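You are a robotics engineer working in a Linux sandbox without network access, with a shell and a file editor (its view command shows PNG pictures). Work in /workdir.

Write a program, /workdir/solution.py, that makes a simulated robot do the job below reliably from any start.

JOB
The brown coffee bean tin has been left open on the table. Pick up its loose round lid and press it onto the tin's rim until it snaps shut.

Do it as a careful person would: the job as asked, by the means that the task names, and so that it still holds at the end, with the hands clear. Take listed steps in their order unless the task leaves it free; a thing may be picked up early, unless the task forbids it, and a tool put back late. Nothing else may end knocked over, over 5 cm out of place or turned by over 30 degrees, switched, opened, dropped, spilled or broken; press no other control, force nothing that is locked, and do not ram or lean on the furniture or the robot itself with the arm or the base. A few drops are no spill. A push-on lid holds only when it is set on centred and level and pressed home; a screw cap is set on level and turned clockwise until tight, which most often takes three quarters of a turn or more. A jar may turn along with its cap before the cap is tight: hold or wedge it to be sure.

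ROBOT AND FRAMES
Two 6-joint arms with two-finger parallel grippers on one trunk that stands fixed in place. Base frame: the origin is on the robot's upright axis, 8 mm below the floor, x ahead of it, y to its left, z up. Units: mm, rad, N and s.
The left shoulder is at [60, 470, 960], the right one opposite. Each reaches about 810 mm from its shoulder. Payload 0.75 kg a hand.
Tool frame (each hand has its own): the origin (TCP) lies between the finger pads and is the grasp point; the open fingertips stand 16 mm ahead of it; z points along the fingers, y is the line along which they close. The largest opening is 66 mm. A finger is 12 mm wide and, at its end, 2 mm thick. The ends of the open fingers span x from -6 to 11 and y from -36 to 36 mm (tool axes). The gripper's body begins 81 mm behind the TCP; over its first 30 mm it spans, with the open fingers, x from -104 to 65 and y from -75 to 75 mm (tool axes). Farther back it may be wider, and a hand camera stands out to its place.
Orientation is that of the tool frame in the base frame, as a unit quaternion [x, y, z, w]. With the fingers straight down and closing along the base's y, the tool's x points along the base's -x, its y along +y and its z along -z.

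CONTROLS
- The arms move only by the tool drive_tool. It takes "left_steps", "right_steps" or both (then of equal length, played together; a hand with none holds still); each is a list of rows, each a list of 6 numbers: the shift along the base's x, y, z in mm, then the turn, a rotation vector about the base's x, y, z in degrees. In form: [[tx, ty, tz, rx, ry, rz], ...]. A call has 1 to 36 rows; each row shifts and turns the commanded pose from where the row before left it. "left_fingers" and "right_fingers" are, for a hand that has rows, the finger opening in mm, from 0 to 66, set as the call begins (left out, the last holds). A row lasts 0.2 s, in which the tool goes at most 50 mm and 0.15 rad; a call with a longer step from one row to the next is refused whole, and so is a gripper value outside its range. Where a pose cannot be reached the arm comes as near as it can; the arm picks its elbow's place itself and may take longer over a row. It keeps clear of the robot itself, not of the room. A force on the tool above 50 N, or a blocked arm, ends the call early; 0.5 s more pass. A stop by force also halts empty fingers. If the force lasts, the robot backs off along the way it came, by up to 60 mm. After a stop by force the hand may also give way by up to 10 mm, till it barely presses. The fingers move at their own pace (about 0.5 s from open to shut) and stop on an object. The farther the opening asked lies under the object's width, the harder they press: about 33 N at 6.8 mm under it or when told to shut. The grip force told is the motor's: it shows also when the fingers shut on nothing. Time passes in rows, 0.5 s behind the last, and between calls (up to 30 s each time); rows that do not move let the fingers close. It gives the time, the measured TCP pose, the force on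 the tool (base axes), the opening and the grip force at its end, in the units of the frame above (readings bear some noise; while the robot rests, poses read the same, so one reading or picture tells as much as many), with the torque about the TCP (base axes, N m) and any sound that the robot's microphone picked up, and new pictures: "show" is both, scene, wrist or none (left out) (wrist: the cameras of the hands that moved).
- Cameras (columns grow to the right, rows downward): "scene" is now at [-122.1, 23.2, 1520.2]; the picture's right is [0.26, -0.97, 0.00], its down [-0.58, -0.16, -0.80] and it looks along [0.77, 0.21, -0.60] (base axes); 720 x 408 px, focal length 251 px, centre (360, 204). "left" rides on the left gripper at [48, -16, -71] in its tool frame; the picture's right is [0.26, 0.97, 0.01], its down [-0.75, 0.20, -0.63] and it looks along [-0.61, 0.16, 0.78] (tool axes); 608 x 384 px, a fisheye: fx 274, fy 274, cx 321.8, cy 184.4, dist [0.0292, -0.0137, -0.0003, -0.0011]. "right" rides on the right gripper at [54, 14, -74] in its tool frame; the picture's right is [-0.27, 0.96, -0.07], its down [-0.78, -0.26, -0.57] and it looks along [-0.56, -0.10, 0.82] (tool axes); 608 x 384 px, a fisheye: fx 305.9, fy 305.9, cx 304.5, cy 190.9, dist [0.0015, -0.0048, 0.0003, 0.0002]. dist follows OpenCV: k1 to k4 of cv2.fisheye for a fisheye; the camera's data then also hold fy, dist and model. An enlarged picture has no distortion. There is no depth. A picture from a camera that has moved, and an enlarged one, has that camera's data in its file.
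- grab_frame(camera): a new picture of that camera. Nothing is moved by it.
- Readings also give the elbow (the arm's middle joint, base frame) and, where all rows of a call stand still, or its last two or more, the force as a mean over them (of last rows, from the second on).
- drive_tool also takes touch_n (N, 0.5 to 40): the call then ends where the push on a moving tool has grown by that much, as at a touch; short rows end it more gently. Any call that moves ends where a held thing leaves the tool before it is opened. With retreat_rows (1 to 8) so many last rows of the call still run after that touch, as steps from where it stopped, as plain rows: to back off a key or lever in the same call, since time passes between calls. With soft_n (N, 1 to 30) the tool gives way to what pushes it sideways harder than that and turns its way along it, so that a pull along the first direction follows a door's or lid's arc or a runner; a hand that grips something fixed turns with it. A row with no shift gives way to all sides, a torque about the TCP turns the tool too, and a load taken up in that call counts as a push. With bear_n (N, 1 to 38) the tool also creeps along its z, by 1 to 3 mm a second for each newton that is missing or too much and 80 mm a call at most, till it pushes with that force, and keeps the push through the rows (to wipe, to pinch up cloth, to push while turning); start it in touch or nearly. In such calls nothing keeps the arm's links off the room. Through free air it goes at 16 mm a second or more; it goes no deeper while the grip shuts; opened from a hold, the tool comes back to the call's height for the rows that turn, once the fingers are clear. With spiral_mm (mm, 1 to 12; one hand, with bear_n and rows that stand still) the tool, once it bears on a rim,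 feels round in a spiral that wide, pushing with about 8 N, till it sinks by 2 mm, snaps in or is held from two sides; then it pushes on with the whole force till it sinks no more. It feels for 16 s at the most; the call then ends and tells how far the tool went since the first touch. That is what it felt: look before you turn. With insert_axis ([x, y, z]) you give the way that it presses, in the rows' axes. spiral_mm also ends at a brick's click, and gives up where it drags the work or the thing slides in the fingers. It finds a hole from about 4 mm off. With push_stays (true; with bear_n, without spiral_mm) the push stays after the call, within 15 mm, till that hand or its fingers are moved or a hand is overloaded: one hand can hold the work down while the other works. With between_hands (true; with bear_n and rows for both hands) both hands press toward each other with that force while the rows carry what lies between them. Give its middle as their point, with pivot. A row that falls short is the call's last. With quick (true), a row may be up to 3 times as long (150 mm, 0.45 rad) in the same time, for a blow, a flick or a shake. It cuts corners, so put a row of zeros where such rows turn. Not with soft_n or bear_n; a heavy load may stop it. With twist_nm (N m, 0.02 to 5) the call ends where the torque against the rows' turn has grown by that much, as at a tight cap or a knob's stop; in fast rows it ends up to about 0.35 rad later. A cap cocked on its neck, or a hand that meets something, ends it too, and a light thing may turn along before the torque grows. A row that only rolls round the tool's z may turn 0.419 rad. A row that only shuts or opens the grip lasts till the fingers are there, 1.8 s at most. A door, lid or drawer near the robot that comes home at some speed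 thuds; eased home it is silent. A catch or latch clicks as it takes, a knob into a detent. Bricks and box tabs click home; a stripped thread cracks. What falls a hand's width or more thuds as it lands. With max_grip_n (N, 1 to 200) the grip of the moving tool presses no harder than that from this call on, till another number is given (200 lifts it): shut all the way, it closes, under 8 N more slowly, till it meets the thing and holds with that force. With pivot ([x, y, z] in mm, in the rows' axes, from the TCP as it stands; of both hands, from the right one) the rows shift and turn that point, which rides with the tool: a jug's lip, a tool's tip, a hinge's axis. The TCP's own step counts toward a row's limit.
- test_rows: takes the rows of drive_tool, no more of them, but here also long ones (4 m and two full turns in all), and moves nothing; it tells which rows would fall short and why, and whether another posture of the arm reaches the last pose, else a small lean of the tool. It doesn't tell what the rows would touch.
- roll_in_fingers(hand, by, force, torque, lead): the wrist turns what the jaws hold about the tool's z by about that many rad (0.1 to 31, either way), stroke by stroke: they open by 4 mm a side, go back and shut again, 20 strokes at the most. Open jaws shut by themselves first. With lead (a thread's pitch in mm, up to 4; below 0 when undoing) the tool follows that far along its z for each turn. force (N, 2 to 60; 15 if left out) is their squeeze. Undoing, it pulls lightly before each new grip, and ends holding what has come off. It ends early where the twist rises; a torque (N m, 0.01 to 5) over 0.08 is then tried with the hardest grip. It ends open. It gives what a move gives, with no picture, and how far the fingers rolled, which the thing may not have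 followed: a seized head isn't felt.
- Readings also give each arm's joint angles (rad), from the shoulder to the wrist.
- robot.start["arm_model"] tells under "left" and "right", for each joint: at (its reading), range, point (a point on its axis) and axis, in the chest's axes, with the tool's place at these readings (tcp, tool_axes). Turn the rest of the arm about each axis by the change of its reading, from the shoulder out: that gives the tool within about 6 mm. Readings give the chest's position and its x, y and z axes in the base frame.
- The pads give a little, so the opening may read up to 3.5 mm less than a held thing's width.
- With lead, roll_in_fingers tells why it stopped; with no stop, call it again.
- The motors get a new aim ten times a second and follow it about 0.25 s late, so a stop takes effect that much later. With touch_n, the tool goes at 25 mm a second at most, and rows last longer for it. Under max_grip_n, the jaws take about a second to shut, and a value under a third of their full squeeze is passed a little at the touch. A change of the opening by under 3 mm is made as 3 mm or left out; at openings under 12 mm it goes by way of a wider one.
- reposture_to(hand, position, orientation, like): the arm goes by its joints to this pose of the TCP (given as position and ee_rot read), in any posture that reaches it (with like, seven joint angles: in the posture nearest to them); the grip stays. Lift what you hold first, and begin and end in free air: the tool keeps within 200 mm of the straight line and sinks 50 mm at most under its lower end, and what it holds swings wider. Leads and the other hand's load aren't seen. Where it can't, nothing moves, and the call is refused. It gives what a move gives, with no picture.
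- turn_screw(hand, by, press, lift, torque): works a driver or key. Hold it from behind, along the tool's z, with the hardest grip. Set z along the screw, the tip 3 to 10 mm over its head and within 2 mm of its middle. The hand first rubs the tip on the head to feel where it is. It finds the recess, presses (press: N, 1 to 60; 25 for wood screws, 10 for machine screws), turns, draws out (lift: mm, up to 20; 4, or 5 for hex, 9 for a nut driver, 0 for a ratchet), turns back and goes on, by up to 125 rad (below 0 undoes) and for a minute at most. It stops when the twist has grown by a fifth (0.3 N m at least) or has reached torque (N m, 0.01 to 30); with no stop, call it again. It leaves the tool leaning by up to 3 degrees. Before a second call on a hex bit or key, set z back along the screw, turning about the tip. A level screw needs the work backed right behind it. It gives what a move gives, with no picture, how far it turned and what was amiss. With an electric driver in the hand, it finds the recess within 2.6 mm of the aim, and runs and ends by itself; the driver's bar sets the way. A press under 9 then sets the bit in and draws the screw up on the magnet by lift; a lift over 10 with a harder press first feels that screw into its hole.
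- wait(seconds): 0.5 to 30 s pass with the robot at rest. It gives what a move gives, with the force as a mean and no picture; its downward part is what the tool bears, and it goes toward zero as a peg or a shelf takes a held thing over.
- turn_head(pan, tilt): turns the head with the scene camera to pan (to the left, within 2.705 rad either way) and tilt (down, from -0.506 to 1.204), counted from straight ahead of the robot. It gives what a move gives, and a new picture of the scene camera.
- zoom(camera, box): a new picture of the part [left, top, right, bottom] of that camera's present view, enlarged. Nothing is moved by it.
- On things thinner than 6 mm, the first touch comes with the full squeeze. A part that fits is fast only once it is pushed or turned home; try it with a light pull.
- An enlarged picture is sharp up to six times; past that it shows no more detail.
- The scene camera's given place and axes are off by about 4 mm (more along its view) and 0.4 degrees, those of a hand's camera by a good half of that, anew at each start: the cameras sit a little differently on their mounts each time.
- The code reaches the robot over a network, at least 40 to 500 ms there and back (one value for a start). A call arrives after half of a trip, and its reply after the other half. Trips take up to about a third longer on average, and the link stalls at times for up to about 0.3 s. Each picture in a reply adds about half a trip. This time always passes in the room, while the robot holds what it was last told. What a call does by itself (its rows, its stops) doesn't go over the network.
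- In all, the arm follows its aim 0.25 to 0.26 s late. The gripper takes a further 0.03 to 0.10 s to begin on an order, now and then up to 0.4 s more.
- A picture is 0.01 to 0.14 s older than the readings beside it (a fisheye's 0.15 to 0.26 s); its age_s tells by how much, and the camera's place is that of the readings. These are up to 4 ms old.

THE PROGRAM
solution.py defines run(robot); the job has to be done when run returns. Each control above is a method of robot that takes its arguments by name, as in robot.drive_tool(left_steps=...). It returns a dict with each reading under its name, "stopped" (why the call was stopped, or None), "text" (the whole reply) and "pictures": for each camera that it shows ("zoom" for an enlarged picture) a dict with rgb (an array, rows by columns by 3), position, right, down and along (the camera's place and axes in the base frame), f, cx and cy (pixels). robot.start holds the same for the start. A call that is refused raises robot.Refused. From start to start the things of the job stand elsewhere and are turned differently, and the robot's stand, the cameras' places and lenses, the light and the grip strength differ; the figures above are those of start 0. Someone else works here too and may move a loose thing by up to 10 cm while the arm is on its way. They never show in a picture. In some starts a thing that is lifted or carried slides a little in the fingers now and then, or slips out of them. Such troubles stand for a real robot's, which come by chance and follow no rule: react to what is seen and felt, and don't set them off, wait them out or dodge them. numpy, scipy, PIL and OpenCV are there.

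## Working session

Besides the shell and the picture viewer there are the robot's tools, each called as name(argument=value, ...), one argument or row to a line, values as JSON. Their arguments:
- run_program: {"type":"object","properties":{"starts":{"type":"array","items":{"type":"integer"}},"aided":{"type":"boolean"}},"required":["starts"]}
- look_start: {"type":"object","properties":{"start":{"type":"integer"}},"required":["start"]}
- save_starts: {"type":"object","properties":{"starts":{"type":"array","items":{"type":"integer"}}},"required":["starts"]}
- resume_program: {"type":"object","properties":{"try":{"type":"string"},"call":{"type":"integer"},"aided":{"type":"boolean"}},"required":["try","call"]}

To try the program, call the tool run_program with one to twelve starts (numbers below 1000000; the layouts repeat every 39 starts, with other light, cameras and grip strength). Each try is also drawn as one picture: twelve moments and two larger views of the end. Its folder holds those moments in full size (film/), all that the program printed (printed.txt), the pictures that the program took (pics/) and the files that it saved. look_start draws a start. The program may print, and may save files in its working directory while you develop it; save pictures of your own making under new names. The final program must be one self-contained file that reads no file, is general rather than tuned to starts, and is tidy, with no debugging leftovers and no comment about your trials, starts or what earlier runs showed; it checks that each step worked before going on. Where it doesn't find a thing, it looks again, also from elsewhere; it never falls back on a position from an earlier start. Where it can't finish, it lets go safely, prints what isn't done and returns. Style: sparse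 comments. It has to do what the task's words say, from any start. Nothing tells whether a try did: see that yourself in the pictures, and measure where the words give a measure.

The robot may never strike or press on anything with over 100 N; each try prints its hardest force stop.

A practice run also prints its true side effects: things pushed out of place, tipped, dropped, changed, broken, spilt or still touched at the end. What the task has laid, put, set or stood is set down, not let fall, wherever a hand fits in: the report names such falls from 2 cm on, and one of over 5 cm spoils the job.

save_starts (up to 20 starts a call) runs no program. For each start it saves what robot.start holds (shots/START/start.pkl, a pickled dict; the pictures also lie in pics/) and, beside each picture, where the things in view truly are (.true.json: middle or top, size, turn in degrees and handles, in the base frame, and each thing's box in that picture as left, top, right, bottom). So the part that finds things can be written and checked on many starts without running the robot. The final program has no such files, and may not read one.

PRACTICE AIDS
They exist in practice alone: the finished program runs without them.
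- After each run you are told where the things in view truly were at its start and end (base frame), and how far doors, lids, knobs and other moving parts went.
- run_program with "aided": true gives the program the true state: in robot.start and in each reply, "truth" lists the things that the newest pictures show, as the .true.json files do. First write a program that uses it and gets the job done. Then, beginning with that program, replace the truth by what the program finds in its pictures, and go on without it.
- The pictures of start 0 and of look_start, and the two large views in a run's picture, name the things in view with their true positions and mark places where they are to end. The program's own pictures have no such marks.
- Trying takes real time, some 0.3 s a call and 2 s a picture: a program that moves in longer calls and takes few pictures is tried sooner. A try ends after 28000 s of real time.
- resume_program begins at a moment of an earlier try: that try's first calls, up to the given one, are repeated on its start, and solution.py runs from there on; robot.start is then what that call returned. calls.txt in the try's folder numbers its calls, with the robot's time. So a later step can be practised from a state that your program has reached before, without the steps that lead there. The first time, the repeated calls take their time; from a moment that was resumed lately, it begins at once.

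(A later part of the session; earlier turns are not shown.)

```bash
cd /workdir && cat src/d_plan.py
```

```text
def cheapest(options, assess):
    """The best of some (cost, option) pairs. assess gives an option's further cost and its outcome."""
    best = (np.inf, None)
    for cost, option in sorted(options, key=lambda pair: pair[0]):
        if cost >= best[0]:
            break
        further, outcome = assess(*option)
        if cost + further < best[0]:
            best = (cost + further, outcome)
    return best


class Scene:
    """Where things are, and how the arms can get at them."""

    def __init__(self, arms):
        self.arms = arms
        self.tin = self.lid = self.edge = None
        self.others = []
        self.slippery = self.upturned = False

    def room(self, points, tin=True, table=True):
        """Distance from the points to the robot's stand, the table and what stands on it."""
        gaps = [(points[:, 0] - STAND_FRONT, points[:, 2] - STAND_TOP)]
        if table and self.edge:
            gaps.append((-self.edge.depth(points), points[:, 2] - self.edge.p[2]))
        for drum in self.others + [self.tin] * bool(tin and self.tin):
            gaps.append((norm(flat(points - drum.p)) - drum.radius, points[:, 2] - drum.p[2]))
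        return np.min([np.hypot(np.maximum(a, 0), np.maximum(b, 0)) + np.minimum(np.maximum(a, b), 0)
                       for a, b in gaps], axis=0)

    def clearance(self, arm, q, opening, **touching):
        """The arm's least room; the fingertips may come near what touching switches off."""
        centres, radii = arm.balls(q, opening)
        room = np.r_[self.room(centres[:4], **touching), self.room(centres[4:])] - radii
        if arm.load and not touching:
            room = np.r_[room, self.room(arm.load.held_at(*arm.pose(q)).hull()[::6])]
        return room.min()

    def hardship(self, arm, places, R, opening, near=None, **touching):
        """The cost of working at these places with one attitude, and the posture for the first."""
        postures = []
        for p in places:
            postures.append(arm.solve(p, R, postures[0] if postures else near))
            if postures[-1] is None:
                return np.inf, None
        room = min(self.clearance(arm, q, opening, **touching) for q in postures)
        bend = min(abs(q[4]) for q in postures)
        stretch = max(norm(arm.chain(q)[1] - arm.shoulder) for q in postures) - (arm.upper + arm.fore)
        if room < 6:
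            return np.inf, None
        return 0.1 * max(0, 32 - room) ** 2 + 150 * max(0, 0.35 - bend) + 0.2 * max(0, stretch + 60), postures[0]

    def plan_touch(self, middles, offsets, **touching):
        """How to set shut fingers on the lid at these places: the cost, and the arm, posture and offset."""
        def assess(arm, R, offset):
            places = [middle + offset - TIP * R[:, 2] + height * UP for height in (HOVER, 0) for middle in middles]
            cost, q = self.hardship(arm, places, R, 0, **touching)
            return cost, (arm, q, offset)

        options = []
        for arm, side, dip, skew in product(self.arms, (1, -1), (75, 65, 55, 48), (0, 20, -20, 40, -40)):
            reach = flat(np.mean(middles, axis=0) - arm.shoulder)
            R = attitude(bearing(reach) + skew * DEG, dip * DEG, side)
            cost = 0.02 * (75 - dip) ** 2 + 0.1 * abs(skew) + 0.01 * norm(reach) + 4 * (1 - R[:, 0] @ self.edge.inward)
            options += [(cost + 0.2 * norm(offset - offsets[0]), (arm, R, offset)) for offset in offsets]
        return cheapest(options, assess)

    def plan_slide(self, spot):
        """The cost of sliding the lid, and the arm, posture and offset; the offset is None for a push from behind."""
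        offsets = [HOLD_BACK * self.edge.inward + aside * self.edge.along for aside in (0, 26, -26)]
        way = np.linspace(self.lid.p, spot, 3)
        cost, plan = self.plan_touch(way, offsets, table=False)
        if not self.slippery:
            return cost, plan
        behind = way - (self.lid.radius + 20) * unit(spot - self.lid.p) - 5 * UP
        pushing, push = self.plan_touch([way[0], *behind], [0 * UP], table=False)
        return (pushing, (*push[:2], None)) if push else (cost + 200, plan)

    def grasp_places(self, lid, R):
        """Where the tool looks from afar and from near, gets ready, slips over the rim, grips, and lifts to."""
        skew = np.clip(bearing(R[:, 2] @ self.edge.R), -25 * DEG, 25 * DEG)
        inward = heading(bearing(self.edge.inward) + skew)
        around = lid.p - lid.radius * inward - lid.height / 2 * UP + (BITE - TIP - 8 * R[2, 2]) * R[:, 2] - 2 * R[:, 0]
        ready = around - 10 * unit(flat(R[:, 2])) - 10 * inward
        # The lower finger raises the near side till the lid lies along the fingers.
        slant = np.arctan(R[:, 1] @ inward / R[2, 1]) - 2 * DEG
        grip = around + 2 * lid.radius * (np.sin(slant) * UP + (1 - np.cos(slant)) * inward) + 6 * slant * inward
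        return ready + 50 * UP - 10 * inward, ready + 25 * UP, ready, around, grip, grip + 30 * UP + 25 * inward

    def plan_grasp(self, spots):
        """The best of some (cost, place) pairs for the lid to be taken at, with the arm and its posture, or None."""
        def assess(arm, spot, R):
            places = self.grasp_places(self.lid.moved(spot - self.lid.p), R)
            cost, q = self.hardship(arm, places, R, JAWS_READY, arm.LEVEL_WRIST, table=False)
            lifted = spot + flat(places[5] - places[3])
            return cost + 5 * max(0, self.lid.radius + 15 - self.room(lifted[None], table=False)[0]), (spot, arm, q)

        options = []
        for arm in self.arms:
            placing = self.plan_at_tin(arm, -arm.sign if self.upturned else arm.sign)[0]
            for (cost, spot), skew, dip in product(spots, range(-72, 73, 6), (8, 12, 16, 20, 24)):
                R = attitude(bearing(self.edge.inward) + skew * DEG, dip * DEG, arm.sign)
                options.append((cost + placing + 0.003 * skew ** 2 + 0.06 * (dip - 8) ** 2, (arm, spot, R)))
        return cheapest(options, assess)[1]

    def slide_spots(self, depth):
        """Places so far inside the table's edge that the lid can be slid to in a straight line, with their costs."""
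        lid, edge = self.lid, self.edge
        nearest = lid.p - (edge.depth(lid.p) - depth) * edge.inward
        spots = []
        for aside in range(-200, 201, 25):
            spot = nearest + aside * edge.along
            room = self.room(np.linspace(lid.p, spot, 20), table=False) - lid.radius
            if room.min() > min(12, room[0] - 1):
                spots.append((self.plan_slide(spot)[0] + 0.08 * abs(aside), spot))
        return [(cost, spot) for cost, spot in spots if cost < np.inf]

    def next_spot(self):
        """Where to slide the lid: to the edge, or else sideways past what is in the way."""
        plan = self.plan_grasp(self.slide_spots(LEDGE))
        if plan:
            return plan[0]
        spots = [spot for _, spot in self.slide_spots(max(self.edge.depth(self.lid.p), 60))]
        expect(spots, "the lid is out of reach")
        return max(spots, key=lambda spot: min(abs((spot - self.tin.p) @ self.edge.along), 130) - 0.1 * norm(spot))

    def plan_at_tin(self, arm, side, push=None):
        """How to lay the lid on the rim, or push it there: the cost, and the arm, posture to look from and attitude."""
        def assess(R):
            ahead = unit(flat(R[:, 2]))
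            beside = self.tin.p - (self.tin.radius + 16) * ahead
            places = [beside, beside - 35 * ahead]
            if push is not None:
                places += [self.tin.p - gap * push - 12 * UP - R @ NOSE for gap in (85, 48)]
            working = self.hardship(arm, places, R, 40, arm.LEVEL_WRIST, tin=False)[0]
            dipped = attitude(bearing(ahead), 6 * DEG, side)
            looking, q = self.hardship(arm, [beside + 80 * UP - 10 * ahead], dipped, 12, arm.LEVEL_WRIST)
            return working + looking + (0 if push is None else 40 * (1 - ahead @ push) ** 2), (arm, q, R)

        straight = bearing(self.tin.p - arm.shoulder)
        dips = {-9: 0, -6: 30} if push is None else {3: 0, 8: 3, 13: 8, 18: 16}
        return cheapest([(0.002 * skew ** 2 + dips[dip], [attitude(straight + skew * DEG, dip * DEG, side)])
                         for skew, dip in product(range(-80, 81, 10), dips)], assess)

    def route(self, arm, goal, opening):
        """A joint path to the goal that keeps clear, by way of raised postures if need be."""
        def escapes(q):
            p, R = arm.pose(q)
            ways = [(arm.solve(p - back * unit(flat(R[:, 2])) + up * UP, R, q, room=0.05))
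                    for back, up in ((0, 60), (0, 150), (60, 30), (60, 130), (30, 230), (140, 160))]
            return [[]] + [[way] for way in ways if way is not None]

        def assess(*stops):
            path = [start]
            for stop in stops:
                span = max(norm(arm.pose(stop)[0] - arm.pose(path[-1])[0]) / 32, np.abs(stop - path[-1]).max() / 0.1)
                path += list(np.linspace(path[-1], stop, int(span) + 2)[1:])
            tips = np.array([arm.pose(q)[0] for q in path])
            room = np.array([self.clearance(arm, q, opening) for q in path])
            wanted = np.minimum(40, np.minimum(room[0] + 0.15 * norm(tips - tips[0]), room[-1] + 0.15 * norm(tips - tips[-1])))
            return max(0, (wanted - room).max() - 3) ** 2, path[1:]

        start = arm.q
        ways = [out + back + [goal] for out, back in product(escapes(start), escapes(goal))]
        return cheapest([(np.abs(np.diff([start] + way, axis=0)).sum(), way) for way in ways], assess)[1]
```

```bash
cd /workdir && sed -n 1,330p src/e_task.py
```

```text
class Job(Rig, Scene):
    def __init__(self, robot):
        Rig.__init__(self, robot)
        Scene.__init__(self, self.arms)
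        self.deeper = 0.0
        self.regrips = self.lays = self.nudges = 0
        self.way_back = None

    def travel(self, arm, goal, fingers=None):
        opening = max(arm.opening, fingers or 0)
        arm.follow(self.route(arm, goal, opening), fingers=fingers, free=arm.aim_known)

    def rest(self, arm):
        """Take the arm out of the way; with the lid in hand, only straight up."""
        if arm.load:
            arm.grip(0, 3)
        if arm.opening < 3:
            arm.load = None
        if arm.load:
            arm.go(np.r_[arm.p[:2], self.tin.p[2] + 120], free=arm.aim_known)
        elif np.abs(arm.q - arm.zero - arm.rest).max() > 0.1:
            self.travel(arm, arm.rest + arm.zero)
        if not arm.aim_known:
            arm.settle()
        arm.set_zero(arm.level_zero if arm.load else np.zeros(6))

    def look_closely(self, drum, shift, hide=None):
        view = self.scene_view(drum.hull(), 16)
        return fit(view, drum, shift, hidden=hide and hide.cover(view, 3))

    def confirm(self, drum, hide=None):
        now = self.look_closely(drum, [15, 15, 0], hide)
        self.note("confirm", None, now.p - drum.p, now.support, now.seen)
        expect(now.seen < 0.3 or now.support < 0.6 or norm(now.p - drum.p) < 7, "things have been moved")

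    def survey(self):
        """Find the tin and, unless a hand has it, the lid."""
        holding = any(arm.load for arm in self.arms)
        tin_found = False
        for pan in (0.0, 0.35, -0.35):
            wide = self.wide_view(pan)
            close = self.spot_tin(wide)
            if close is None:
                continue
            tin_found = True
            self.lid = None if holding else self.spot_lid_on_tin(close) or find_lid(wide, self.tin)
            self.spot_surroundings(wide)
            self.note("survey", None, pan, self.tin.p, self.tin.support, self.lid and self.lid.p, self.lid and self.edge and self.edge.depth(self.lid.p), *[o.p for o in self.others])
            if self.edge and (holding or self.lid):
                return
        expect(tin_found, "the brown tin is not in sight")
        expect(self.edge, "the table's edge is not in sight")
        self.lid = self.lid or self.look_behind_tin()

    def spot_tin(self, wide):
        """Note where the tin is and give the close picture of it, or None."""
        tin = find_tin(wide)
        if tin is None and self.tin is None:
            return None
        view = self.scene_view((tin or self.tin).hull(), 16)
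        if self.tin is None:
            found = fit(view, tin, 8)
        else:
            place = view.on_level(view.project((tin or self.tin).p - 60 * UP), self.tin.p[2] - 60) + 60 * UP
            found = fit_tin_body(view, self.tin.moved(place - self.tin.p), [10, 10, 0])
        if found.support < (0.3 if tin else 0.55):
            return None
        self.tin = found
        return view

    def spot_lid_on_tin(self, view):
        lid = find_lid_on_tin(view, self.tin)
        brown, uneven = face_colour(view, lid, view.blind)
        self.note("on tin", None, lid.p - self.tin.p, lid.axis / DEG, lid.support, brown, uneven)
        return lid if lid.support > 0.5 and brown > 0.8 and uneven < 0.33 else None

    def spot_surroundings(self, view):
        hidden = np.any([view.blind] + [drum.cover(view, 6) for drum in (self.tin, self.lid) if drum], axis=0)
        self.edge = self.edge or find_edge(view, (self.lid or self.tin).p, self.tin.p[2] - self.tin.height, hidden)
        if self.edge:
            self.others = find_other_tins(view, self.tin, self.edge, hidden)

    def look_behind_tin(self):
        away = unit(flat(self.tin.p - self.head.p))
        for beyond, aside in ((70, 0), (30, 90), (30, -90)):
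            above = self.tin.p + beyond * away + aside * np.cross(UP, away) + 40 * UP
            plan = self.plan_touch([above], [0 * UP])[1]
            if plan is None:
                continue
            arm, q, _ = plan
            self.travel(arm, q, fingers=0)
            view = self.hand_view(arm)
            self.rest(arm)
            tin = fit(view, self.tin, 14, 3 * DEG)
            lid = find_lid(view, tin, 2 * DEG)
            self.note("behind", arm, tin.p - self.tin.p, tin.support, lid and lid.p)
            if lid:
                return Drum(self.tin.p + flat(lid.p - tin.p) + (lid.height - tin.height) * UP, lid.radius, lid.height)
        raise Setback("the lid is not in sight")

    def sight(self, arm, what, guess, shift, find):
        """Find a thing with the hand's camera, from farther off if need be. Gives the picture too."""
        for least, move in ((0.65, None), (0.6, 15 * UP - 20 * arm.R[:, 2]), (0.45, 10 * UP - 15 * arm.R[:, 0])):
            if move is not None:
                arm.shift(move)
            view = self.hand_view(arm)
            found = find(view)
            self.note("sight", arm, what, shift, found.p - guess.p, found.axis / DEG, found.support, found.seen)
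            if found.support > least and found.seen > 0.25 and norm(found.p - guess.p) < 12 + 2.5 * shift:
                return view, found
        raise Setback(f"the {what} is not where it was")

    def see_lid(self, arm, lid, shift):
        return self.sight(arm, "lid", lid, shift, lambda view: best_fit(view, lid, shift, 3 * DEG, self.tin.cover(view, 5)))

    def see_open_tin(self, arm, tin, shift):
        def find(view):
            guess = OpenTin(tin.p, tin.radius, tin.height, tin.R)
            return best_fit(view, guess, shift, 3 * DEG, arm.load.held_at(arm.p, arm.R).cover(view, 5))

        self.check_hold(arm)
        return arm.calibrate(self.sight(arm, "tin", tin, shift, find)[1], self.tin)

    def see_covered_tin(self, arm, tin, shift):
        def find(view):
            return fit_tin_body(view, best_fit(view, tin, shift, 3 * DEG) if shift > 5 else tin, 5, 2 * DEG)

        return arm.calibrate(self.sight(arm, "tin", tin, shift, find)[1], self.tin)

    def see_top(self, arm, lid, shift):
        return arm.calibrate(self.sight(arm, "lid", lid, shift, lambda view: best_fit(view, lid, shift, 3 * DEG))[1], self.lid)

    def touch(self, arm, p):
        """Let the fingertips down on what lies at about p, till they bear on it lightly."""
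        arm.go(p + 9 * UP, step=6)
        while arm.p[2] > p[2] - 14:
            before = arm.p[2]
            arm.go(np.r_[p[:2], before - 1], step=0.6, push=-3 * UP)
            if before - arm.p[2] < 1:
                return
        raise Setback("the fingers met nothing")

    def drag(self, arm, p, move):
        """Draw the lid along with the fingertips set on top of it."""
        self.touch(arm, p)
        self.note("touch", arm, arm.p - p)
        end = arm.p + move
        arm.go(arm.p, push=-5 * UP)
        arm.go(end, step=4, push=2 * unit(move) - 5 * UP)
        arm.go(arm.p + 8 * UP, step=3, free=False)

    def shove(self, arm, lid, move):
        """Push the lid along with the fingertips behind its rim."""
        p = lid.p - (lid.radius + NOSE_RADIUS + 4) * unit(move) - arm.R @ NOSE - 1.5 * UP
        ready = p - 10 * unit(move)
        arm.go([ready + 30 * UP, ready], step=6)
        self.note("shove", arm)
        arm.go(p + move, step=4)
        arm.shift(15 * UP - 6 * unit(move), step=5)

    def slide(self, spot):
        """Move the lid over the table to the spot, or a stroke nearer to it."""
        arm, q, offset = self.plan_slide(spot)[1]
        R = arm.pose(q)[1]
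        self.travel(arm, q, fingers=0)
        lid = arm.calibrate(self.see_lid(arm, self.lid, 14)[1], self.lid)
        on_top = (0 if offset is None else offset) - TIP * R[:, 2]
        arm.go(lid.p + on_top + 40 * UP, R)
        view, lid = self.see_lid(arm, lid, 4)
        guess = self.edge.moved(lid.p - self.lid.p).moved(0, turn_between(UP, lid.axis), lid.p)
        edge = fit(view, guess, [8, 8, 0], yaw=2 * DEG, hidden=lid.cover(view, 3) | self.tin.cover(view, 5))
        self.note("slide", arm, edge.depth(lid.p), self.edge.depth(self.lid.p), edge.support, spot - self.lid.p, arm.zero / DEG, np.arcsin(-R[2, 2]) / DEG)
        if edge.support < 0.5 or guess.depth(lid.p) > 110:
            edge = guess
        move = flat(spot - self.lid.p) - (edge.depth(lid.p) - self.edge.depth(self.lid.p)) * self.edge.inward
        if offset is None:
            move *= min(1, 60 / norm(move))
            self.shove(arm, lid, move)
        else:
            move -= 45 * unit(move) * (norm(move) > 130)
            self.drag(arm, lid.p + on_top, move)
        arm.go(lid.p + move + on_top + 40 * UP)
        try:
            slid = self.see_lid(arm, lid.moved(move), 6)[1]
        except Setback:
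            self.slippery = True
            raise
        self.slippery |= norm(flat(lid.p + move - slid.p)) > 5 + 0.25 * norm(move)
        self.note("after", arm, edge.depth(slid.p))
        self.rest(arm)
        now = self.look_closely(self.lid.moved(move), [8, 8, 1], self.tin)
        error = self.edge.depth(now.p) - edge.depth(slid.p)
        if now.support > 0.6 and abs(error) < 10:
            self.edge = self.edge.moved(error * self.edge.inward)

    def pick(self, arm, q):
        """Take the lid by its faces where it juts out over the table's edge."""
        R = arm.pose(q)[1]
        self.travel(arm, q, fingers=JAWS_READY)
        self.confirm(self.lid, self.tin)
        lid = arm.calibrate(self.see_lid(arm, self.lid, 14)[1], self.lid)
        arm.go(self.grasp_places(lid, R)[1], R)
        lid = arm.calibrate(self.see_lid(arm, lid, 3)[1], self.lid)
        self.note("near", arm, np.arcsin(-R[2, 2]) / DEG, bearing(R[:, 2] @ self.edge.R) / DEG, lid.p - self.lid.p, arm.zero / DEG)
        ready, around, grip, lifted = np.add(self.grasp_places(lid, R)[2:], self.deeper * R[:, 2])
        arm.go(ready, R, step=6)
        arm.go(around, step=5)
        self.note("around", arm)
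        arm.go(grip, step=5)
        arm.grip(0, 3)
        arm.go(lifted, step=6)
        self.note("lifted", arm)
        if arm.opening < 3:
            self.deeper = min(self.deeper + 2.5, 5)
            raise Setback("the fingers missed the lid")
        level = attitude(bearing(R[:, 2]), 0, np.sign(R[2, 1]))
        held = level.T @ rot([np.pi * self.upturned, 0, 0])
        arm.load = Drum(flat(lid.p - around) @ level + lid.height / 2 * held[:, 2], lid.radius, lid.height, held)
        inward = (LEDGE + 10 - self.edge.depth(self.lid.p)) * self.edge.inward
        arm.level_zero, self.lays = arm.zero, 0
        self.way_back = arm.goal, grip + inward, around + inward, ready

    def put_back(self, arm):
        lifted, grip, around, ready = self.way_back
        arm.set_zero(arm.level_zero)
        self.travel(arm, lifted)
        arm.go(grip, step=6, free=False)
        arm.load = None
        arm.go(around, step=4, fingers=JAWS_READY + 6)
        arm.go(ready - 10 * unit(flat(arm.R[:, 2])), step=5)

    def check_hold(self, arm):
        expect(arm.opening > 3, "the lid slipped out of the fingers")
        if arm.opening < FLAT_HOLD and self.regrips < 3:
            self.note("droop", arm)
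            self.regrips += 1
            self.deeper -= 2.5
            self.put_back(arm)
            raise Setback("the lid hung askew in the fingers")

    def lay_place(self, R, load, tin):
        """Where the tool has the lid just over the rim and the lower fingertip at the tin's wall, and the way in."""
        corners = np.array([[-4, 0, 16], [9, 0, 16]]) @ R.T - load.height / 2 * np.sign(R[2, 1]) * R[:, 1]
        tip = corners.mean(0)
        inward = unit(flat(R @ load.p - tip))
        return tin.p - tip - (tin.radius + np.ptp(corners @ inward) / 2) * inward - 3.5 * UP, inward

    def aim_lid(self, arm, R, tin):
        """The same, set right by where the head sees the held lid over the tin: it can swivel in the fingers."""
        p, held = arm.p + self.tin.p - tin.p, arm.R
        guess = arm.load.held_at(p, held)
        view = self.scene_view(np.vstack([self.tin.hull(), guess.ring(1.5)]), 10, hide_loads=False)
        lid = best_fit(view, guess, [7, 7, 1], 3 * DEG, self.tin.cover(view, 2))
        self.note("head", arm, lid.p - guess.p, (lid.axis - guess.axis) / DEG, lid.support, lid.seen)
        expect(lid.support > 0.5 or lid.seen < 0.2, "the lid has shifted in the fingers")
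        if lid.seen < 0.2:
            return self.lay_place(R, arm.load, tin)
        pad, ray = p + TIP * held[:, 2] + lid.height / 2 * guess.axis, unit(lid.p - view.p)
        lid = lid.moved((pad - lid.p) @ lid.axis / (ray @ lid.axis) * ray)
        load = lid.moved(-p, rotvec(held.T), p)
        place, inward = self.lay_place(R, load, tin)
        short = (tin.p - place - R @ load.p) @ inward
        self.note("aim", arm, guess.p - 6 * guess.axis - self.tin.p, lid.p - 6 * lid.axis - self.tin.p, arm.load.p, load.p, short)
        return place + np.clip((short - LAY_SHORT) / 2, -3, 3) * inward, inward

    def ease(self, arm):
        """Where the rim holds the hand up, stop bearing on it."""
        goal = arm.pose(arm.goal)[0]
        if arm.p[2] > goal[2] + 2.5:
            self.note("ease", arm)
            arm.go(np.r_[goal[:2], arm.p[2] + 1.5], step=2, free=False)

    def lay(self, arm):
        """Set the lid on the rim a little short of the middle, so that the lower finger comes free, and seat it."""
        self.lays += 1
        side = np.sign(arm.load.axis[1])
        plan = self.plan_at_tin(arm, side)[1]
        expect(plan, "the tin is out of reach")
        _, q, R = plan
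        ahead = unit(flat(R[:, 2]))
        self.check_hold(arm)
        self.travel(arm, q)
        self.confirm(self.tin)
        tin = self.see_open_tin(arm, self.tin, 14)
        arm.go(tin.p - (tin.radius + 26) * ahead - 5 * R[:, 0] + 42 * UP, R)
        tin = self.see_open_tin(arm, tin, 4)
        place, inward = self.lay_place(R, arm.load, tin)
        arm.go(place - 7 * inward + 16 * UP, R, step=6)
        self.check_hold(arm)
        place, inward = self.aim_lid(arm, R, tin)
        arm.go([place - 7 * inward + 12 * UP, place - 7 * inward], step=3, free=False)
        self.note("over", arm, np.arcsin(-R[2, 2]) / DEG, inward * 10)
        self.ease(arm)
        arm.shift(7 * inward, step=2, free=False)
        self.note("in", arm)
        self.ease(arm)
        arm.grip(LID_HEIGHT + 6)
        arm.shift(-3 * ahead, fingers=40, free=False)
        self.note("open", arm)
        arm.shift(-27 * ahead, step=5)
        arm.grip(0, 3)
        expect(arm.opening < 3, "the lid stayed in the fingers")
        arm.load, self.nudges = None, 0
        if side == arm.sign:
            arm.level_zero = arm.zero
        arm.shift(10 * UP - 30 * ahead, R=attitude(bearing(ahead), 3 * DEG, side))
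        self.seat(arm, tin.p - self.tin.p)

    def seat(self, arm, drift):
        """Push the side of the lid that juts out toward the tin, till the lid drops over the rim.

        The drift is how far from the head's figures the arm finds things here.
        """
        for overrun in (3, 5.5, 8):
            view = self.scene_view(self.tin.hull(), 16)
            tin = fit_tin_body(view, self.tin, [5, 5, 0])
            expect(tin.support > 0.4, "the tin is not where it was")
            self.tin = tin
            lid = self.spot_lid_on_tin(view)
            expect(lid, "the lid is not on the tin")
            out = unit(jut(lid, tin))
            if norm(jut(lid, tin)) < SEATED or out @ arm.R[:, 2] > -0.2:
                return
            # The fingertips follow the skirt, which rises as the lid nears its seat.
            reach = max(norm(flat(lid.p - tin.p)), 10) + 12
            way = [tin.p + drift + (lid.radius + NOSE_RADIUS + gap) * out - low * UP - arm.R @ NOSE
                   for gap, low in ((reach, 0.45 * reach + 2), (15, 8.5), (-overrun, 4.5))]
            arm.go([way[0] + 8 * out, way[0]], step=8)
```

```bash
cd /workdir && sed -n '331,$p' src/e_task.py
```

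```text
            arm.go(way[1:], step=2.5, free=False)
            self.note("pushed", arm, overrun, jut(lid, tin))
            arm.go([way[-1] + 15 * out, way[-1] + 15 * out - 50 * arm.R[:, 2] + 10 * UP], step=7)

    def straighten(self):
        self.nudges += 1
        out = unit(jut(self.lid, self.tin))
        plan = min((self.plan_at_tin(arm, arm.sign, -out) for arm in self.arms), key=lambda found: found[0])[1]
        expect(plan, "the lid's low side is out of reach")
        arm, q, R = plan
        arm.set_zero(arm.level_zero)
        self.travel(arm, q, fingers=0)
        self.note("straighten", arm)
        tin = self.see_covered_tin(arm, self.tin, 14)
        beside = -(tin.radius + 55) * unit(flat(R[:, 2]))
        arm.go(tin.p + beside + 35 * UP, R)
        tin = self.see_covered_tin(arm, tin, 5)
        arm.go(tin.p + beside)
        self.seat(arm, tin.p - self.tin.p)

    def press(self):
        """Press on the lid's middle, harder and harder till it snaps."""
        plan = self.plan_touch([self.lid.p], [0 * UP], tin=False)[1]
        expect(plan, "the lid's middle is out of reach")
        arm, q, _ = plan
        R = arm.pose(q)[1]
        self.travel(arm, q, fingers=0)
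        offset = flat(self.tin.p - self.lid.p) / 2 - TIP * R[:, 2] - 2 * R[:, 0]
        lid = self.see_top(arm, self.lid, 14)
        arm.go(lid.p + offset + 35 * UP, R)
        p = self.see_top(arm, lid, 4).p + offset
        self.touch(arm, p)
        self.nudges = 0
        for force in (6, 9, 12, 15, 18, 22, 26, 30, 34, 38, 42):
            snapped = self.snapped
            arm.go(np.r_[p[:2], arm.p[2]], push=-force * UP)
            if snapped or self.snapped and force > 22:
                break
        self.note("pressed", arm, force, arm.p - p)
        for share in (0.6, 0.2):
            arm.go(np.r_[p[:2], arm.p[2]], push=-share * force * UP)
        arm.go(arm.p + 15 * UP, step=3, free=False)

    def advance(self):
        """Look with the hands clear, then take the step that is due. Tells whether the tin is shut."""
        for arm in self.arms:
            self.rest(arm)
        self.survey()
        holder = next((arm for arm in self.arms if arm.load), None)
        if holder and self.lays < 3:
            self.lay(holder)
        elif holder:
            self.put_back(holder)
        elif self.lid.p[2] < self.tin.p[2] - 50:
            view = self.scene_view(self.lid.hull(), 16)
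            self.sounds, self.upturned = [], shows_hollow(view, self.lid, view.blind | self.tin.cover(view, 3))
            plan = self.edge.depth(self.lid.p) < LEDGE + 11 and self.plan_grasp([(0, self.lid.p)])
            if plan:
                self.pick(*plan[1:])
                self.lay(plan[1])
            else:
                self.slide(self.next_spot())
        elif self.snapped:
            return True
        elif norm(jut(self.lid, self.tin)) > SEATED and self.nudges < 3:
            self.straighten()
        else:
            self.press()
        return False

    def note(self, *what):
        pass

    def run(self):
        trouble = "the lid has not snapped"
        for _ in range(30):
            try:
                if self.advance():
                    print("The lid has snapped shut on the tin.")
                    return
            except Setback as setback:
                trouble = setback
                self.note("SETBACK", None, setback)
        for arm in self.arms:
            with suppress(Setback):
                if arm.load and arm.opening > 3:
                    self.put_back(arm)
                self.rest(arm)
        print(f"Not done: the tin is not shut; {trouble}.")


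def run(robot):
    Job(robot).run()
```

```bash
cd /workdir && python3 rel.py 031 '.' 19 | cut -c1-260 | head -90; cat rel.py; cat src/dbg.py src/dbg2.py
```

```text
== 19
#7 on tin [-13.1 8.4 7.4] [-0.1 8.3] 0.59 1.00 0.83 || lid[497 35 717]/0 tin[599 -203 769]/0
#7 survey 0.00 [598.7 -206.5 829.0] 0.85 [498.7 32.3 723.6] 78.04 [689.9 239.5 832.0] || lid[497 35 717]/0 tin[599 -203 769]/0
#10 sight l err[-0.7 0.3 0.2] w0.0 | lid 14 [-1.5 -7.7 0.3] [-0.9 2.3] 0.90 0.79 || lid[497 35 717]/0 tin[599 -203 769]/0
#12 sight l err[-0.9 0.6 -1.1] w0.0 | lid 4 [-1.0 0.8 0.3] [-1.0 1.5] 0.80 0.61 || lid[497 35 717]/0 tin[599 -203 769]/0
#12 slide l err[-0.9 0.6 -1.1] w0.0 | 76.84 78.04 0.50 [-60.0 -2.0 -0.0] [-0.2 -0.1 -0.2 -1.1 1.4 -0.0] 65.00 || lid[497 35 717]/0 tin[599 -203 769]/0
#15 touch l err[2.2 -0.5 0.3] w0.0 | [2.2 -0.5 4.5] || lid[500 33 717]/0 tin[599 -203 769]/0
#20 sight l err[0.5 1.7 0.0] w0.0 | lid 6 [2.6 0.2 0.8] [-0.6 1.5] 0.88 0.64 || lid[441 34 717]/0 tin[599 -203 769]/0
#20 after l err[0.5 1.7 0.0] w0.0 | 20.59 || lid[441 34 717]/0 tin[599 -203 769]/0
#24 on tin [-13.1 8.2 7.4] [-0.1 8.3] 0.59 1.00 0.83 || lid[441 34 717]/0 tin[599 -203 769]/0
#24 survey 0.00 [598.7 -206.3 829.0] 0.77 [442.7 32.2 723.2] 20.41 [688.6 239.4 832.0] || lid[441 34 717]/0 tin[599 -203 769]/0
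#27 confirm [0.1 -0.3 -0.0] 0.95 0.76 || lid[441 34 717]/0 tin[599 -203 769]/0
#28 sight r err[-0.0 -1.9 -1.9] w32.0 | lid 14 [-4.7 10.0 -10.5] [1.6 1.2] 0.97 0.85 || lid[441 34 717]/0 tin[599 -203 769]/0
#30 sight r err[-2.2 -1.9 -1.9] w32.0 | lid 3 [-0.3 0.3 0.4] [0.1 -0.1] 0.98 0.79 || lid[441 34 717]/0 tin[599 -203 769]/0
#30 near r err[-2.2 -1.9 -1.9] w32.0 | 20.00 48.00 [1.5 1.8 -1.2] [-0.1 -0.4 1.3 2.0 -2.8 -1.0] || lid[441 34 717]/0 tin[599 -203 769]/0
#32 around r err[0.2 0.2 -0.8] w32.0 |  || lid[441 34 717]/0 tin[599 -203 769]/0
#35 lifted r err[1.2 -0.4 0.8] w11.3 |  || lid[469 47 760]/19 tin[599 -203 769]/0
#37 confirm [-0.1 -0.1 -0.0] 0.80 0.72 || d[-12 -24 137]/5 t[599 -203]/0
#38 sight r err[0.0 0.9 -0.4] w11.3 | tin 14 [2.8 4.3 -4.3] [0.4 0.3] 0.89 0.86 || d[-12 -24 137]/5 t[599 -203]/0
#40 sight r err[-1.6 0.1 0.5] w11.3 | tin 4 [-0.7 -1.1 3.6] [-0.3 -0.3] 0.83 0.66 || d[-8 -25 107]/10 t[599 -203]/0
#42 head r err[-1.0 -0.3 -0.4] w11.2 | [2.2 1.3 -0.3] [-1.1 -1.1 -0.3] 0.98 0.61 || d[-16 4 83]/10 t[599 -203]/0
#42 aim r err[-1.0 -0.3 -0.4] w11.2 | [-17.3 1.8 23.1] [-16.5 3.6 24.2] [-15.8 6.0 48.2] [-14.5 6.8 49.8] 9.43 || d[-16 4 83]/10 t[599 -203]/0
#43 over r err[-0.7 1.7 0.3] w11.2 | -9.00 [10.0 -0.4 0.0] || d[-14 2 67]/10 t[598 -202]/0
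#44 in r err[-0.7 0.8 0.2] w11.2 |  || d[-8 0 67]/10 t[599 -201]/0
#46 open r err[-0.3 0.2 -1.2] w40.1 |  || d[-6 0 61]/9 t[600 -201]/0
#50 on tin [-1.9 -1.5 5.0] [-5.9 -0.2] 1.00 1.00 0.03 || d[-6 0 61]/9 t[600 -201]/0
#52 pushed r err[0.1 0.6 -1.9] w0.0 | 3 [-5.3 -0.7 0.0] || d[3 0 61]/6 t[602 -201]/0
#54 on tin [4.2 0.1 6.9] [6.4 1.4] 1.00 1.00 0.04 || d[3 0 61]/6 t[602 -201]/0
#57 on tin [6.2 -0.4 6.1] [7.6 1.1] 1.00 1.00 0.04 || d[3 0 61]/6 t[602 -201]/0
#57 survey 0.00 [602.2 -204.6 829.0] 0.77 [608.4 -205.0 835.1] 178.18 [688.6 239.4 832.0] || d[3 0 61]/6 t[602 -201]/0
#57 SETBACK the lid's low side is out of reach || d[3 0 61]/6 t[602 -201]/0
#59 on tin [3.5 0.1 7.3] [6.0 1.0] 1.00 1.00 0.04 || d[3 0 61]/6 t[602 -201]/0
#59 survey 0.00 [602.2 -204.5 829.0] 0.74 [605.8 -204.5 836.3] 175.54 [688.6 239.4 832.0] || d[3 0 61]/6 t[602 -201]/0
#59 SETBACK the lid's low side is out of reach || d[3 0 61]/6 t[602 -201]/0
#61 on tin [3.3 0.1 7.3] [5.8 1.0] 1.00 1.00 0.04 || d[3 0 61]/6 t[602 -201]/0
#61 survey 0.00 [602.2 -204.6 829.0] 0.75 [605.6 -204.4 836.3] 175.36 [688.6 239.4 832.0] || d[3 0 61]/6 t[602 -201]/0
#61 SETBACK the lid's low side is out of reach || d[3 0 61]/6 t[602 -201]/0
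#63 on tin [3.3 0.2 7.4] [5.9 1.0] 1.00 1.00 0.04 || d[3 0 61]/6 t[602 -201]/0
#63 survey 0.00 [602.2 -204.6 829.0] 0.74 [605.5 -204.4 836.4] 175.30 [688.6 239.4 832.0] || d[3 0 61]/6 t[602 -201]/0
#65 sight r err[0.9 -0.1 1.7] w0.0 | lid 14 [-1.3 0.2 -5.7] [6.8 3.0] 0.82 1.00 || d[3 0 61]/6 t[602 -201]/0
#67 sight r err[0.5 -0.8 -1.0] w0.0 | lid 4 [0.9 0.9 0.9] [6.8 1.7] 0.80 0.68 || d[3 0 61]/6 t[602 -201]/0
#81 ['stops so far: 1 the hardest at 50 N' 'stopped in row 2 (right hand): the force on the tool passed its limit at 50 N (the readings are from after the stop); the commanded pose is now the measured
#81 SETBACK the right arm stopped short (stopped in row 2 (right hand): the force on the tool passed its limit at 50 N (the readings are from after the stop); the commanded pose is now the measured on
#82 ['stops so far: 1 the hardest at 50 N']
#83 ['stops so far: 1 the hardest at 50 N']
#85 on tin [4.1 -0.3 5.6] [4.3 0.2] 1.00 1.00 0.09 || d[6 5 60]/6 t[606 -201]/0
#85 survey 0.00 [606.7 -204.2 829.0] 0.75 [610.8 -204.6 834.6] 180.57 [688.6 239.4 832.0] || d[6 5 60]/6 t[606 -201]/0
#85 SETBACK the lid's low side is out of reach || d[6 5 60]/6 t[606 -201]/0
#87 on tin [4.1 -0.3 5.6] [4.3 0.2] 1.00 1.00 0.08 || d[6 5 60]/6 t[606 -201]/0
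#87 survey 0.00 [606.7 -204.2 829.0] 0.77 [610.8 -204.6 834.6] 180.58 [688.6 239.4 832.0] || d[6 5 60]/6 t[606 -201]/0
#87 SETBACK the lid's low side is out of reach || d[6 5 60]/6 t[606 -201]/0
#89 on tin [4.1 -0.3 5.6] [4.3 0.2] 1.00 1.00 0.09 || d[6 5 60]/6 t[606 -201]/0
#89 survey 0.00 [606.7 -204.3 829.0] 0.74 [610.8 -204.6 834.6] 180.55 [688.6 239.4 832.0] || d[6 5 60]/6 t[606 -201]/0
#89 SETBACK the lid's low side is out of reach || d[6 5 60]/6 t[606 -201]/0
#91 on tin [3.2 -0.2 7.3] [5.4 -0.6] 1.00 1.00 0.09 || d[6 5 60]/6 t[606 -201]/0
#91 survey 0.00 [606.7 -204.3 829.0] 0.74 [609.9 -204.4 836.3] 179.64 [688.6 239.4 832.0] || d[6 5 60]/6 t[606 -201]/0
#92 ['stops so far: 1 the hardest at 50 N']
#93 sight r err[0.2 1.1 1.8] w0.0 | lid 14 [-0.6 1.0 -5.1] [6.8 2.9] 0.88 1.00 || d[3 1 60]/6 t[606 -201]/0
#94 ['stops so far: 1 the hardest at 50 N']
#95 sight r err[0.8 -1.1 0.7] w0.0 | lid 4 [1.6 0.0 4.3] [13.6 1.5 55.6] 0.87 0.68 || d[3 1 60]/6 t[606 -201]/0
#96 ['stops so far: 1 the hardest at 50 N']
#97 ['stops so far: 1 the hardest at 50 N']
#98 ['stops so far: 1 the hardest at 50 N']
#99 ['stops so far: 1 the hardest at 50 N']
#100 ['stops so far: 1 the hardest at 50 N']
#101 ['stops so far: 1 the hardest at 50 N']
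#102 ['stops so far: 1 the hardest at 50 N']
#103 ['stops so far: 1 the hardest at 50 N']
#104 ['stops so far: 1 the hardest at 50 N']
#105 ['stops so far: 1 the hardest at 50 N']
#106 ['stops so far: 1 the hardest at 50 N']
#107 ['stops so far: 1 the hardest at 50 N']
#108 ['stops so far: 1 the hardest at 50 N']
#109 ['stops so far: 1 the hardest at 50 N']
#110 ['stops so far: 2 the hardest at 50 N' 'stopped in row 3 (right hand): the force on the tool passed its limit at 50 N (the readings are from after the stop); the commanded pose is now the measure
#110 SETBACK the right arm stopped short (stopped in row 3 (right hand): the force on the tool passed its limit at 50 N (the readings are from after the stop); the commanded pose is now the measured o
#111 ['stops so far: 2 the hardest at 50 N']
#112 ['stops so far: 2 the hardest at 50 N']
#114 on tin [4.3 -0.6 7.1] [6.0 -0.2] 1.00 1.00 0.10 || d[4 2 60]/6 t[606 -201]/0
#114 survey 0.00 [606.1 -204.7 829.0] 0.77 [610.4 -205.3 836.1] 180.13 [688.6 239.4 832.0] || d[4 2 60]/6 t[606 -201]/0
#114 SETBACK the lid's low side is out of reach || d[4 2 60]/6 t[606 -201]/0
#116 on tin [4.3 -0.6 7.1] [6.0 -0.2] 1.00 1.00 0.09 || d[4 2 60]/6 t[606 -201]/0
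#116 survey 0.00 [606.1 -204.7 829.0] 0.73 [610.4 -205.3 836.1] 180.15 [688.6 239.4 832.0] || d[4 2 60]/6 t[606 -201]/0
#116 SETBACK the lid's low side is out of reach || d[4 2 60]/6 t[606 -201]/0
#118 on tin [4.3 -0.6 7.1] [6.0 -0.2] 1.00 1.00 0.09 || d[4 2 60]/6 t[606 -201]/0
#118 survey 0.00 [606.1 -204.7 829.0] 0.74 [610.4 -205.3 836.1] 180.15 [688.6 239.4 832.0] || d[4 2 60]/6 t[606 -201]/0
#118 SETBACK the lid's low side is out of reach || d[4 2 60]/6 t[606 -201]/0
#120 on tin [4.6 -0.8 5.6] [4.3 -0.0] 1.00 1.00 0.09 || d[4 2 60]/6 t[606 -201]/0
#120 survey 0.00 [606.1 -204.7 829.0] 0.75 [610.7 -205.5 834.6] 180.43 [688.6 239.4 832.0] || d[4 2 60]/6 t[606 -201]/0
#121 ['stops so far: 2 the hardest at 50 N']
import sys,re,glob
# usage: rel.py run pattern [starts]
run,pat=sys.argv[1:3]
for d in sorted(glob.glob(f'/workdir/runs/{run}_start*'),key=lambda d:int(d.split('start')[1])):
    s=d.split('start')[1]
    if sys.argv[3:] and s not in sys.argv[3:]: continue
    print('==',s)
    for l in open(d+'/log.txt'):
        if not re.search(r'^#\d+ ('+pat+')',l): continue
        l=re.sub(r' F\[[^]]*\]| p\[[^]]*\]','',l.strip());l=re.sub(r' 5[67]\.\d\] (\d\.\d\d)',r'] \1',l)
        m=re.search(r'lid\[(.*?)\]/(\d+) tin\[(.*?)\]/(\d+)',l)
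        if m:
            a,b=eval(m[1]),eval(m[3])
            if abs(a[0]-b[0])+abs(a[1]-b[1])<80: l=l[:m.start()]+'d%s/%s t%s/%s'%([x-y for x,y in zip(a,b)],m[2],list(b[:2]),m[4])
        print(l.replace(', ',' ')[:200])

np.set_printoptions(precision=1,suppress=True,linewidth=200)
TR={}
def tr(r):
    for x in r.get('truth',[]):
        if x['name'].startswith('kenya'): TR['tin']=x
        if x['name'].startswith('brazil'): TR['other']=x
    for x in r.get('truth',[]):
        if x['name']=='lid' and max(x['size'])>80 and not ('other' in TR and norm(np.subtract(x['centre'],TR['other']['centre'])[:2])<10):
            if x['centre'][2]<800 or 'other' in TR or 'lid' not in TR or norm(np.subtract(x['centre'],TR['lid']['centre']))<100: TR['lid']=x
    return TR
def extra(r):
    return [l for l in r['text'].split('\n') if l and not l.startswith(('left_','right_','chest','head','time','left j','right j')) and 'of its own' not in l]
def sh(a,tag=''):
    R=a.R;r=a.rig.last
    t=tr(r)
    print(tag,'t',r['time_s'],'p',a.p,'err',a.p-a.pose(a.goal)[0],'dq',(1e3*(a.q-a.goal)).round().astype(int),'dip %.1f'%(-np.degrees(np.arcsin(R[2,2]))),'F',a.read('force').round().astype(int),'w',a.opening,extra(r) or '',[(k,[int(v) for v in t[k]['centre']],t[k]['tilt']) for k in('lid','tin') if k in t])
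def zm(rig,P,w=35):
    cam=View(rig.call('grab_frame',camera='scene')['pictures']['scene']) if not hasattr(rig,'cam') else rig.cam
    tr(rig.last)
    rig.cam=cam
    u,v=cam.project(P)
    return rig.call('zoom',camera='scene',box=[u-w,v-w,u+w,v+w])
def bear(A,pts,M,fs):
    rows=[]
    for P,ff in zip(pts,fs):
        q=A.solve(P,M,A.q);A.goal=q
        lo,hi=A.band(q)
        p,Rr=A.pose(q+lo+(hi-lo)*(A.lean+1)/2+A.strain(q,ff))
        rows.append([*(p-A.aim[0]),*rotvec(Rr@A.aim[1].T)/DEG]);A.aim=p,Rr
    return extra(A.rig.call('drive_tool',**{A.name+'_steps':np.array(rows).tolist()}))

import pickle
def _f(x):
    if isinstance(x,np.ndarray): return '['+' '.join('%.1f'%v for v in x)+']'
    if isinstance(x,(float,np.floating)): return '%.2f'%x
    return str(x)
LOG=open('log.txt','w')
NC=[0]
def _note(self,tag,arm=None,*what):
    t=TR
    s='#%d %s '%(NC[0],tag)
    if arm: s+='%s p%s err%s F%s w%.1f | '%(arm.name[0],_f(arm.p),_f(arm.p-arm.pose(arm.goal)[0]),arm.read('force').round().astype(int),arm.opening)
    s+=' '.join(_f(x) for x in what)+' || '+' '.join('%s%s/%d'%(k,[int(v) for v in t[k]['centre']],t[k]['tilt']) for k in('lid','tin') if k in t)
    print(s,file=LOG,flush=True)
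Job.note=_note
_call=Rig.call
def call(self,name,**k):
    r=_call(self,name,**k);NC[0]+=1;tr(r)
    e=extra(r) if name in('drive_tool','reposture_to') else None
    if e: print('#%d'%NC[0],e,file=LOG,flush=True)
    return r
Rig.call=call
_fit=fit
def fit(view,body,*a,**k):
    b=_fit(view,body,*a,**k)
    if not hasattr(view,'im'): view.im=np.ascontiguousarray(view.rgb[...,::-1].astype('u1'));view.n=NC[0];view.k=0
    view.im[cv2.morphologyEx(view.blind.astype('u1'),cv2.MORPH_GRADIENT,np.ones((2,2)))>0]=(255,0,255)
    c=(0,255,0) if b.support>0.6 else (0,0,255)
    for u in b.trace(view)[1]: cv2.circle(view.im,tuple(int(x) for x in np.clip(u*16,-1e5,1e5)),12,c,-1,cv2.LINE_AA,4)
    cv2.putText(view.im,'%s %.2f %.2f'%(type(b).__name__,b.support,b.seen),(3,34+14*view.k),0,.45,c,1);view.k+=1
    cv2.imwrite('fit%03d.jpg'%view.n,view.im,[cv2.IMWRITE_JPEG_QUALITY,92])
    return b

FL=open('follow.txt','w')
_follow=Arm.follow
def follow(self,path,push=(0,0,0),free=True,**k):
    q0=self.q;b=self.bias.copy()
    _follow(self,path,push,free,**k)
    if free and not np.any(push):
        P=np.vstack([q0,path])
        print(NC[0],self.sign,*[ '%.2f'%(1e3*x) for x in np.r_[self.goal-self.zero,self.goal-q0,P[-1]-P[-2],self.goal-self.q,b[(self.lean>0).astype(int),range(6)],self.lean/1e3]],file=FL,flush=True)
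Arm.follow=follow

def _dump(v,tag,*more):
    pickle.dump((dict(p=v.p,R=v.R,f=v.f,c=v.c,dist=v.dist,size=v.size,blind=np.packbits(v.blind),rgb=cv2.imencode('.png',v.rgb.round().astype('u1'))[1]),dict(TR),[m and (m.p,m.R) for m in more]),open('%s%03d.pkl'%(tag,NC[0]),'wb'))
_flot=find_lid_on_tin
def find_lid_on_tin(view,tin,*a,**k):
    _dump(view,'on',tin)
    return _flot(view,tin,*a,**k)
_sv=Rig.scene_view
def scene_view(self,*a,**k):
    v=_sv(self,*a,**k);_dump(v,'head',self.tin,self.lid,self.edge);return v
Rig.scene_view=scene_view
_bf=best_fit
def best_fit(view,body,shift,tilt=0.0,hidden=None):
    r=_bf(view,body,shift,tilt,hidden)
    if view.dist is not None and body.height>50 or view.dist is None and body.height<50:
        _dump(view,'tin' if body.height>50 else 'held',body,r)
    return rException ignored on flushing sys.stdout:
BrokenPipeError: [Errno 32] Broken pipe
```

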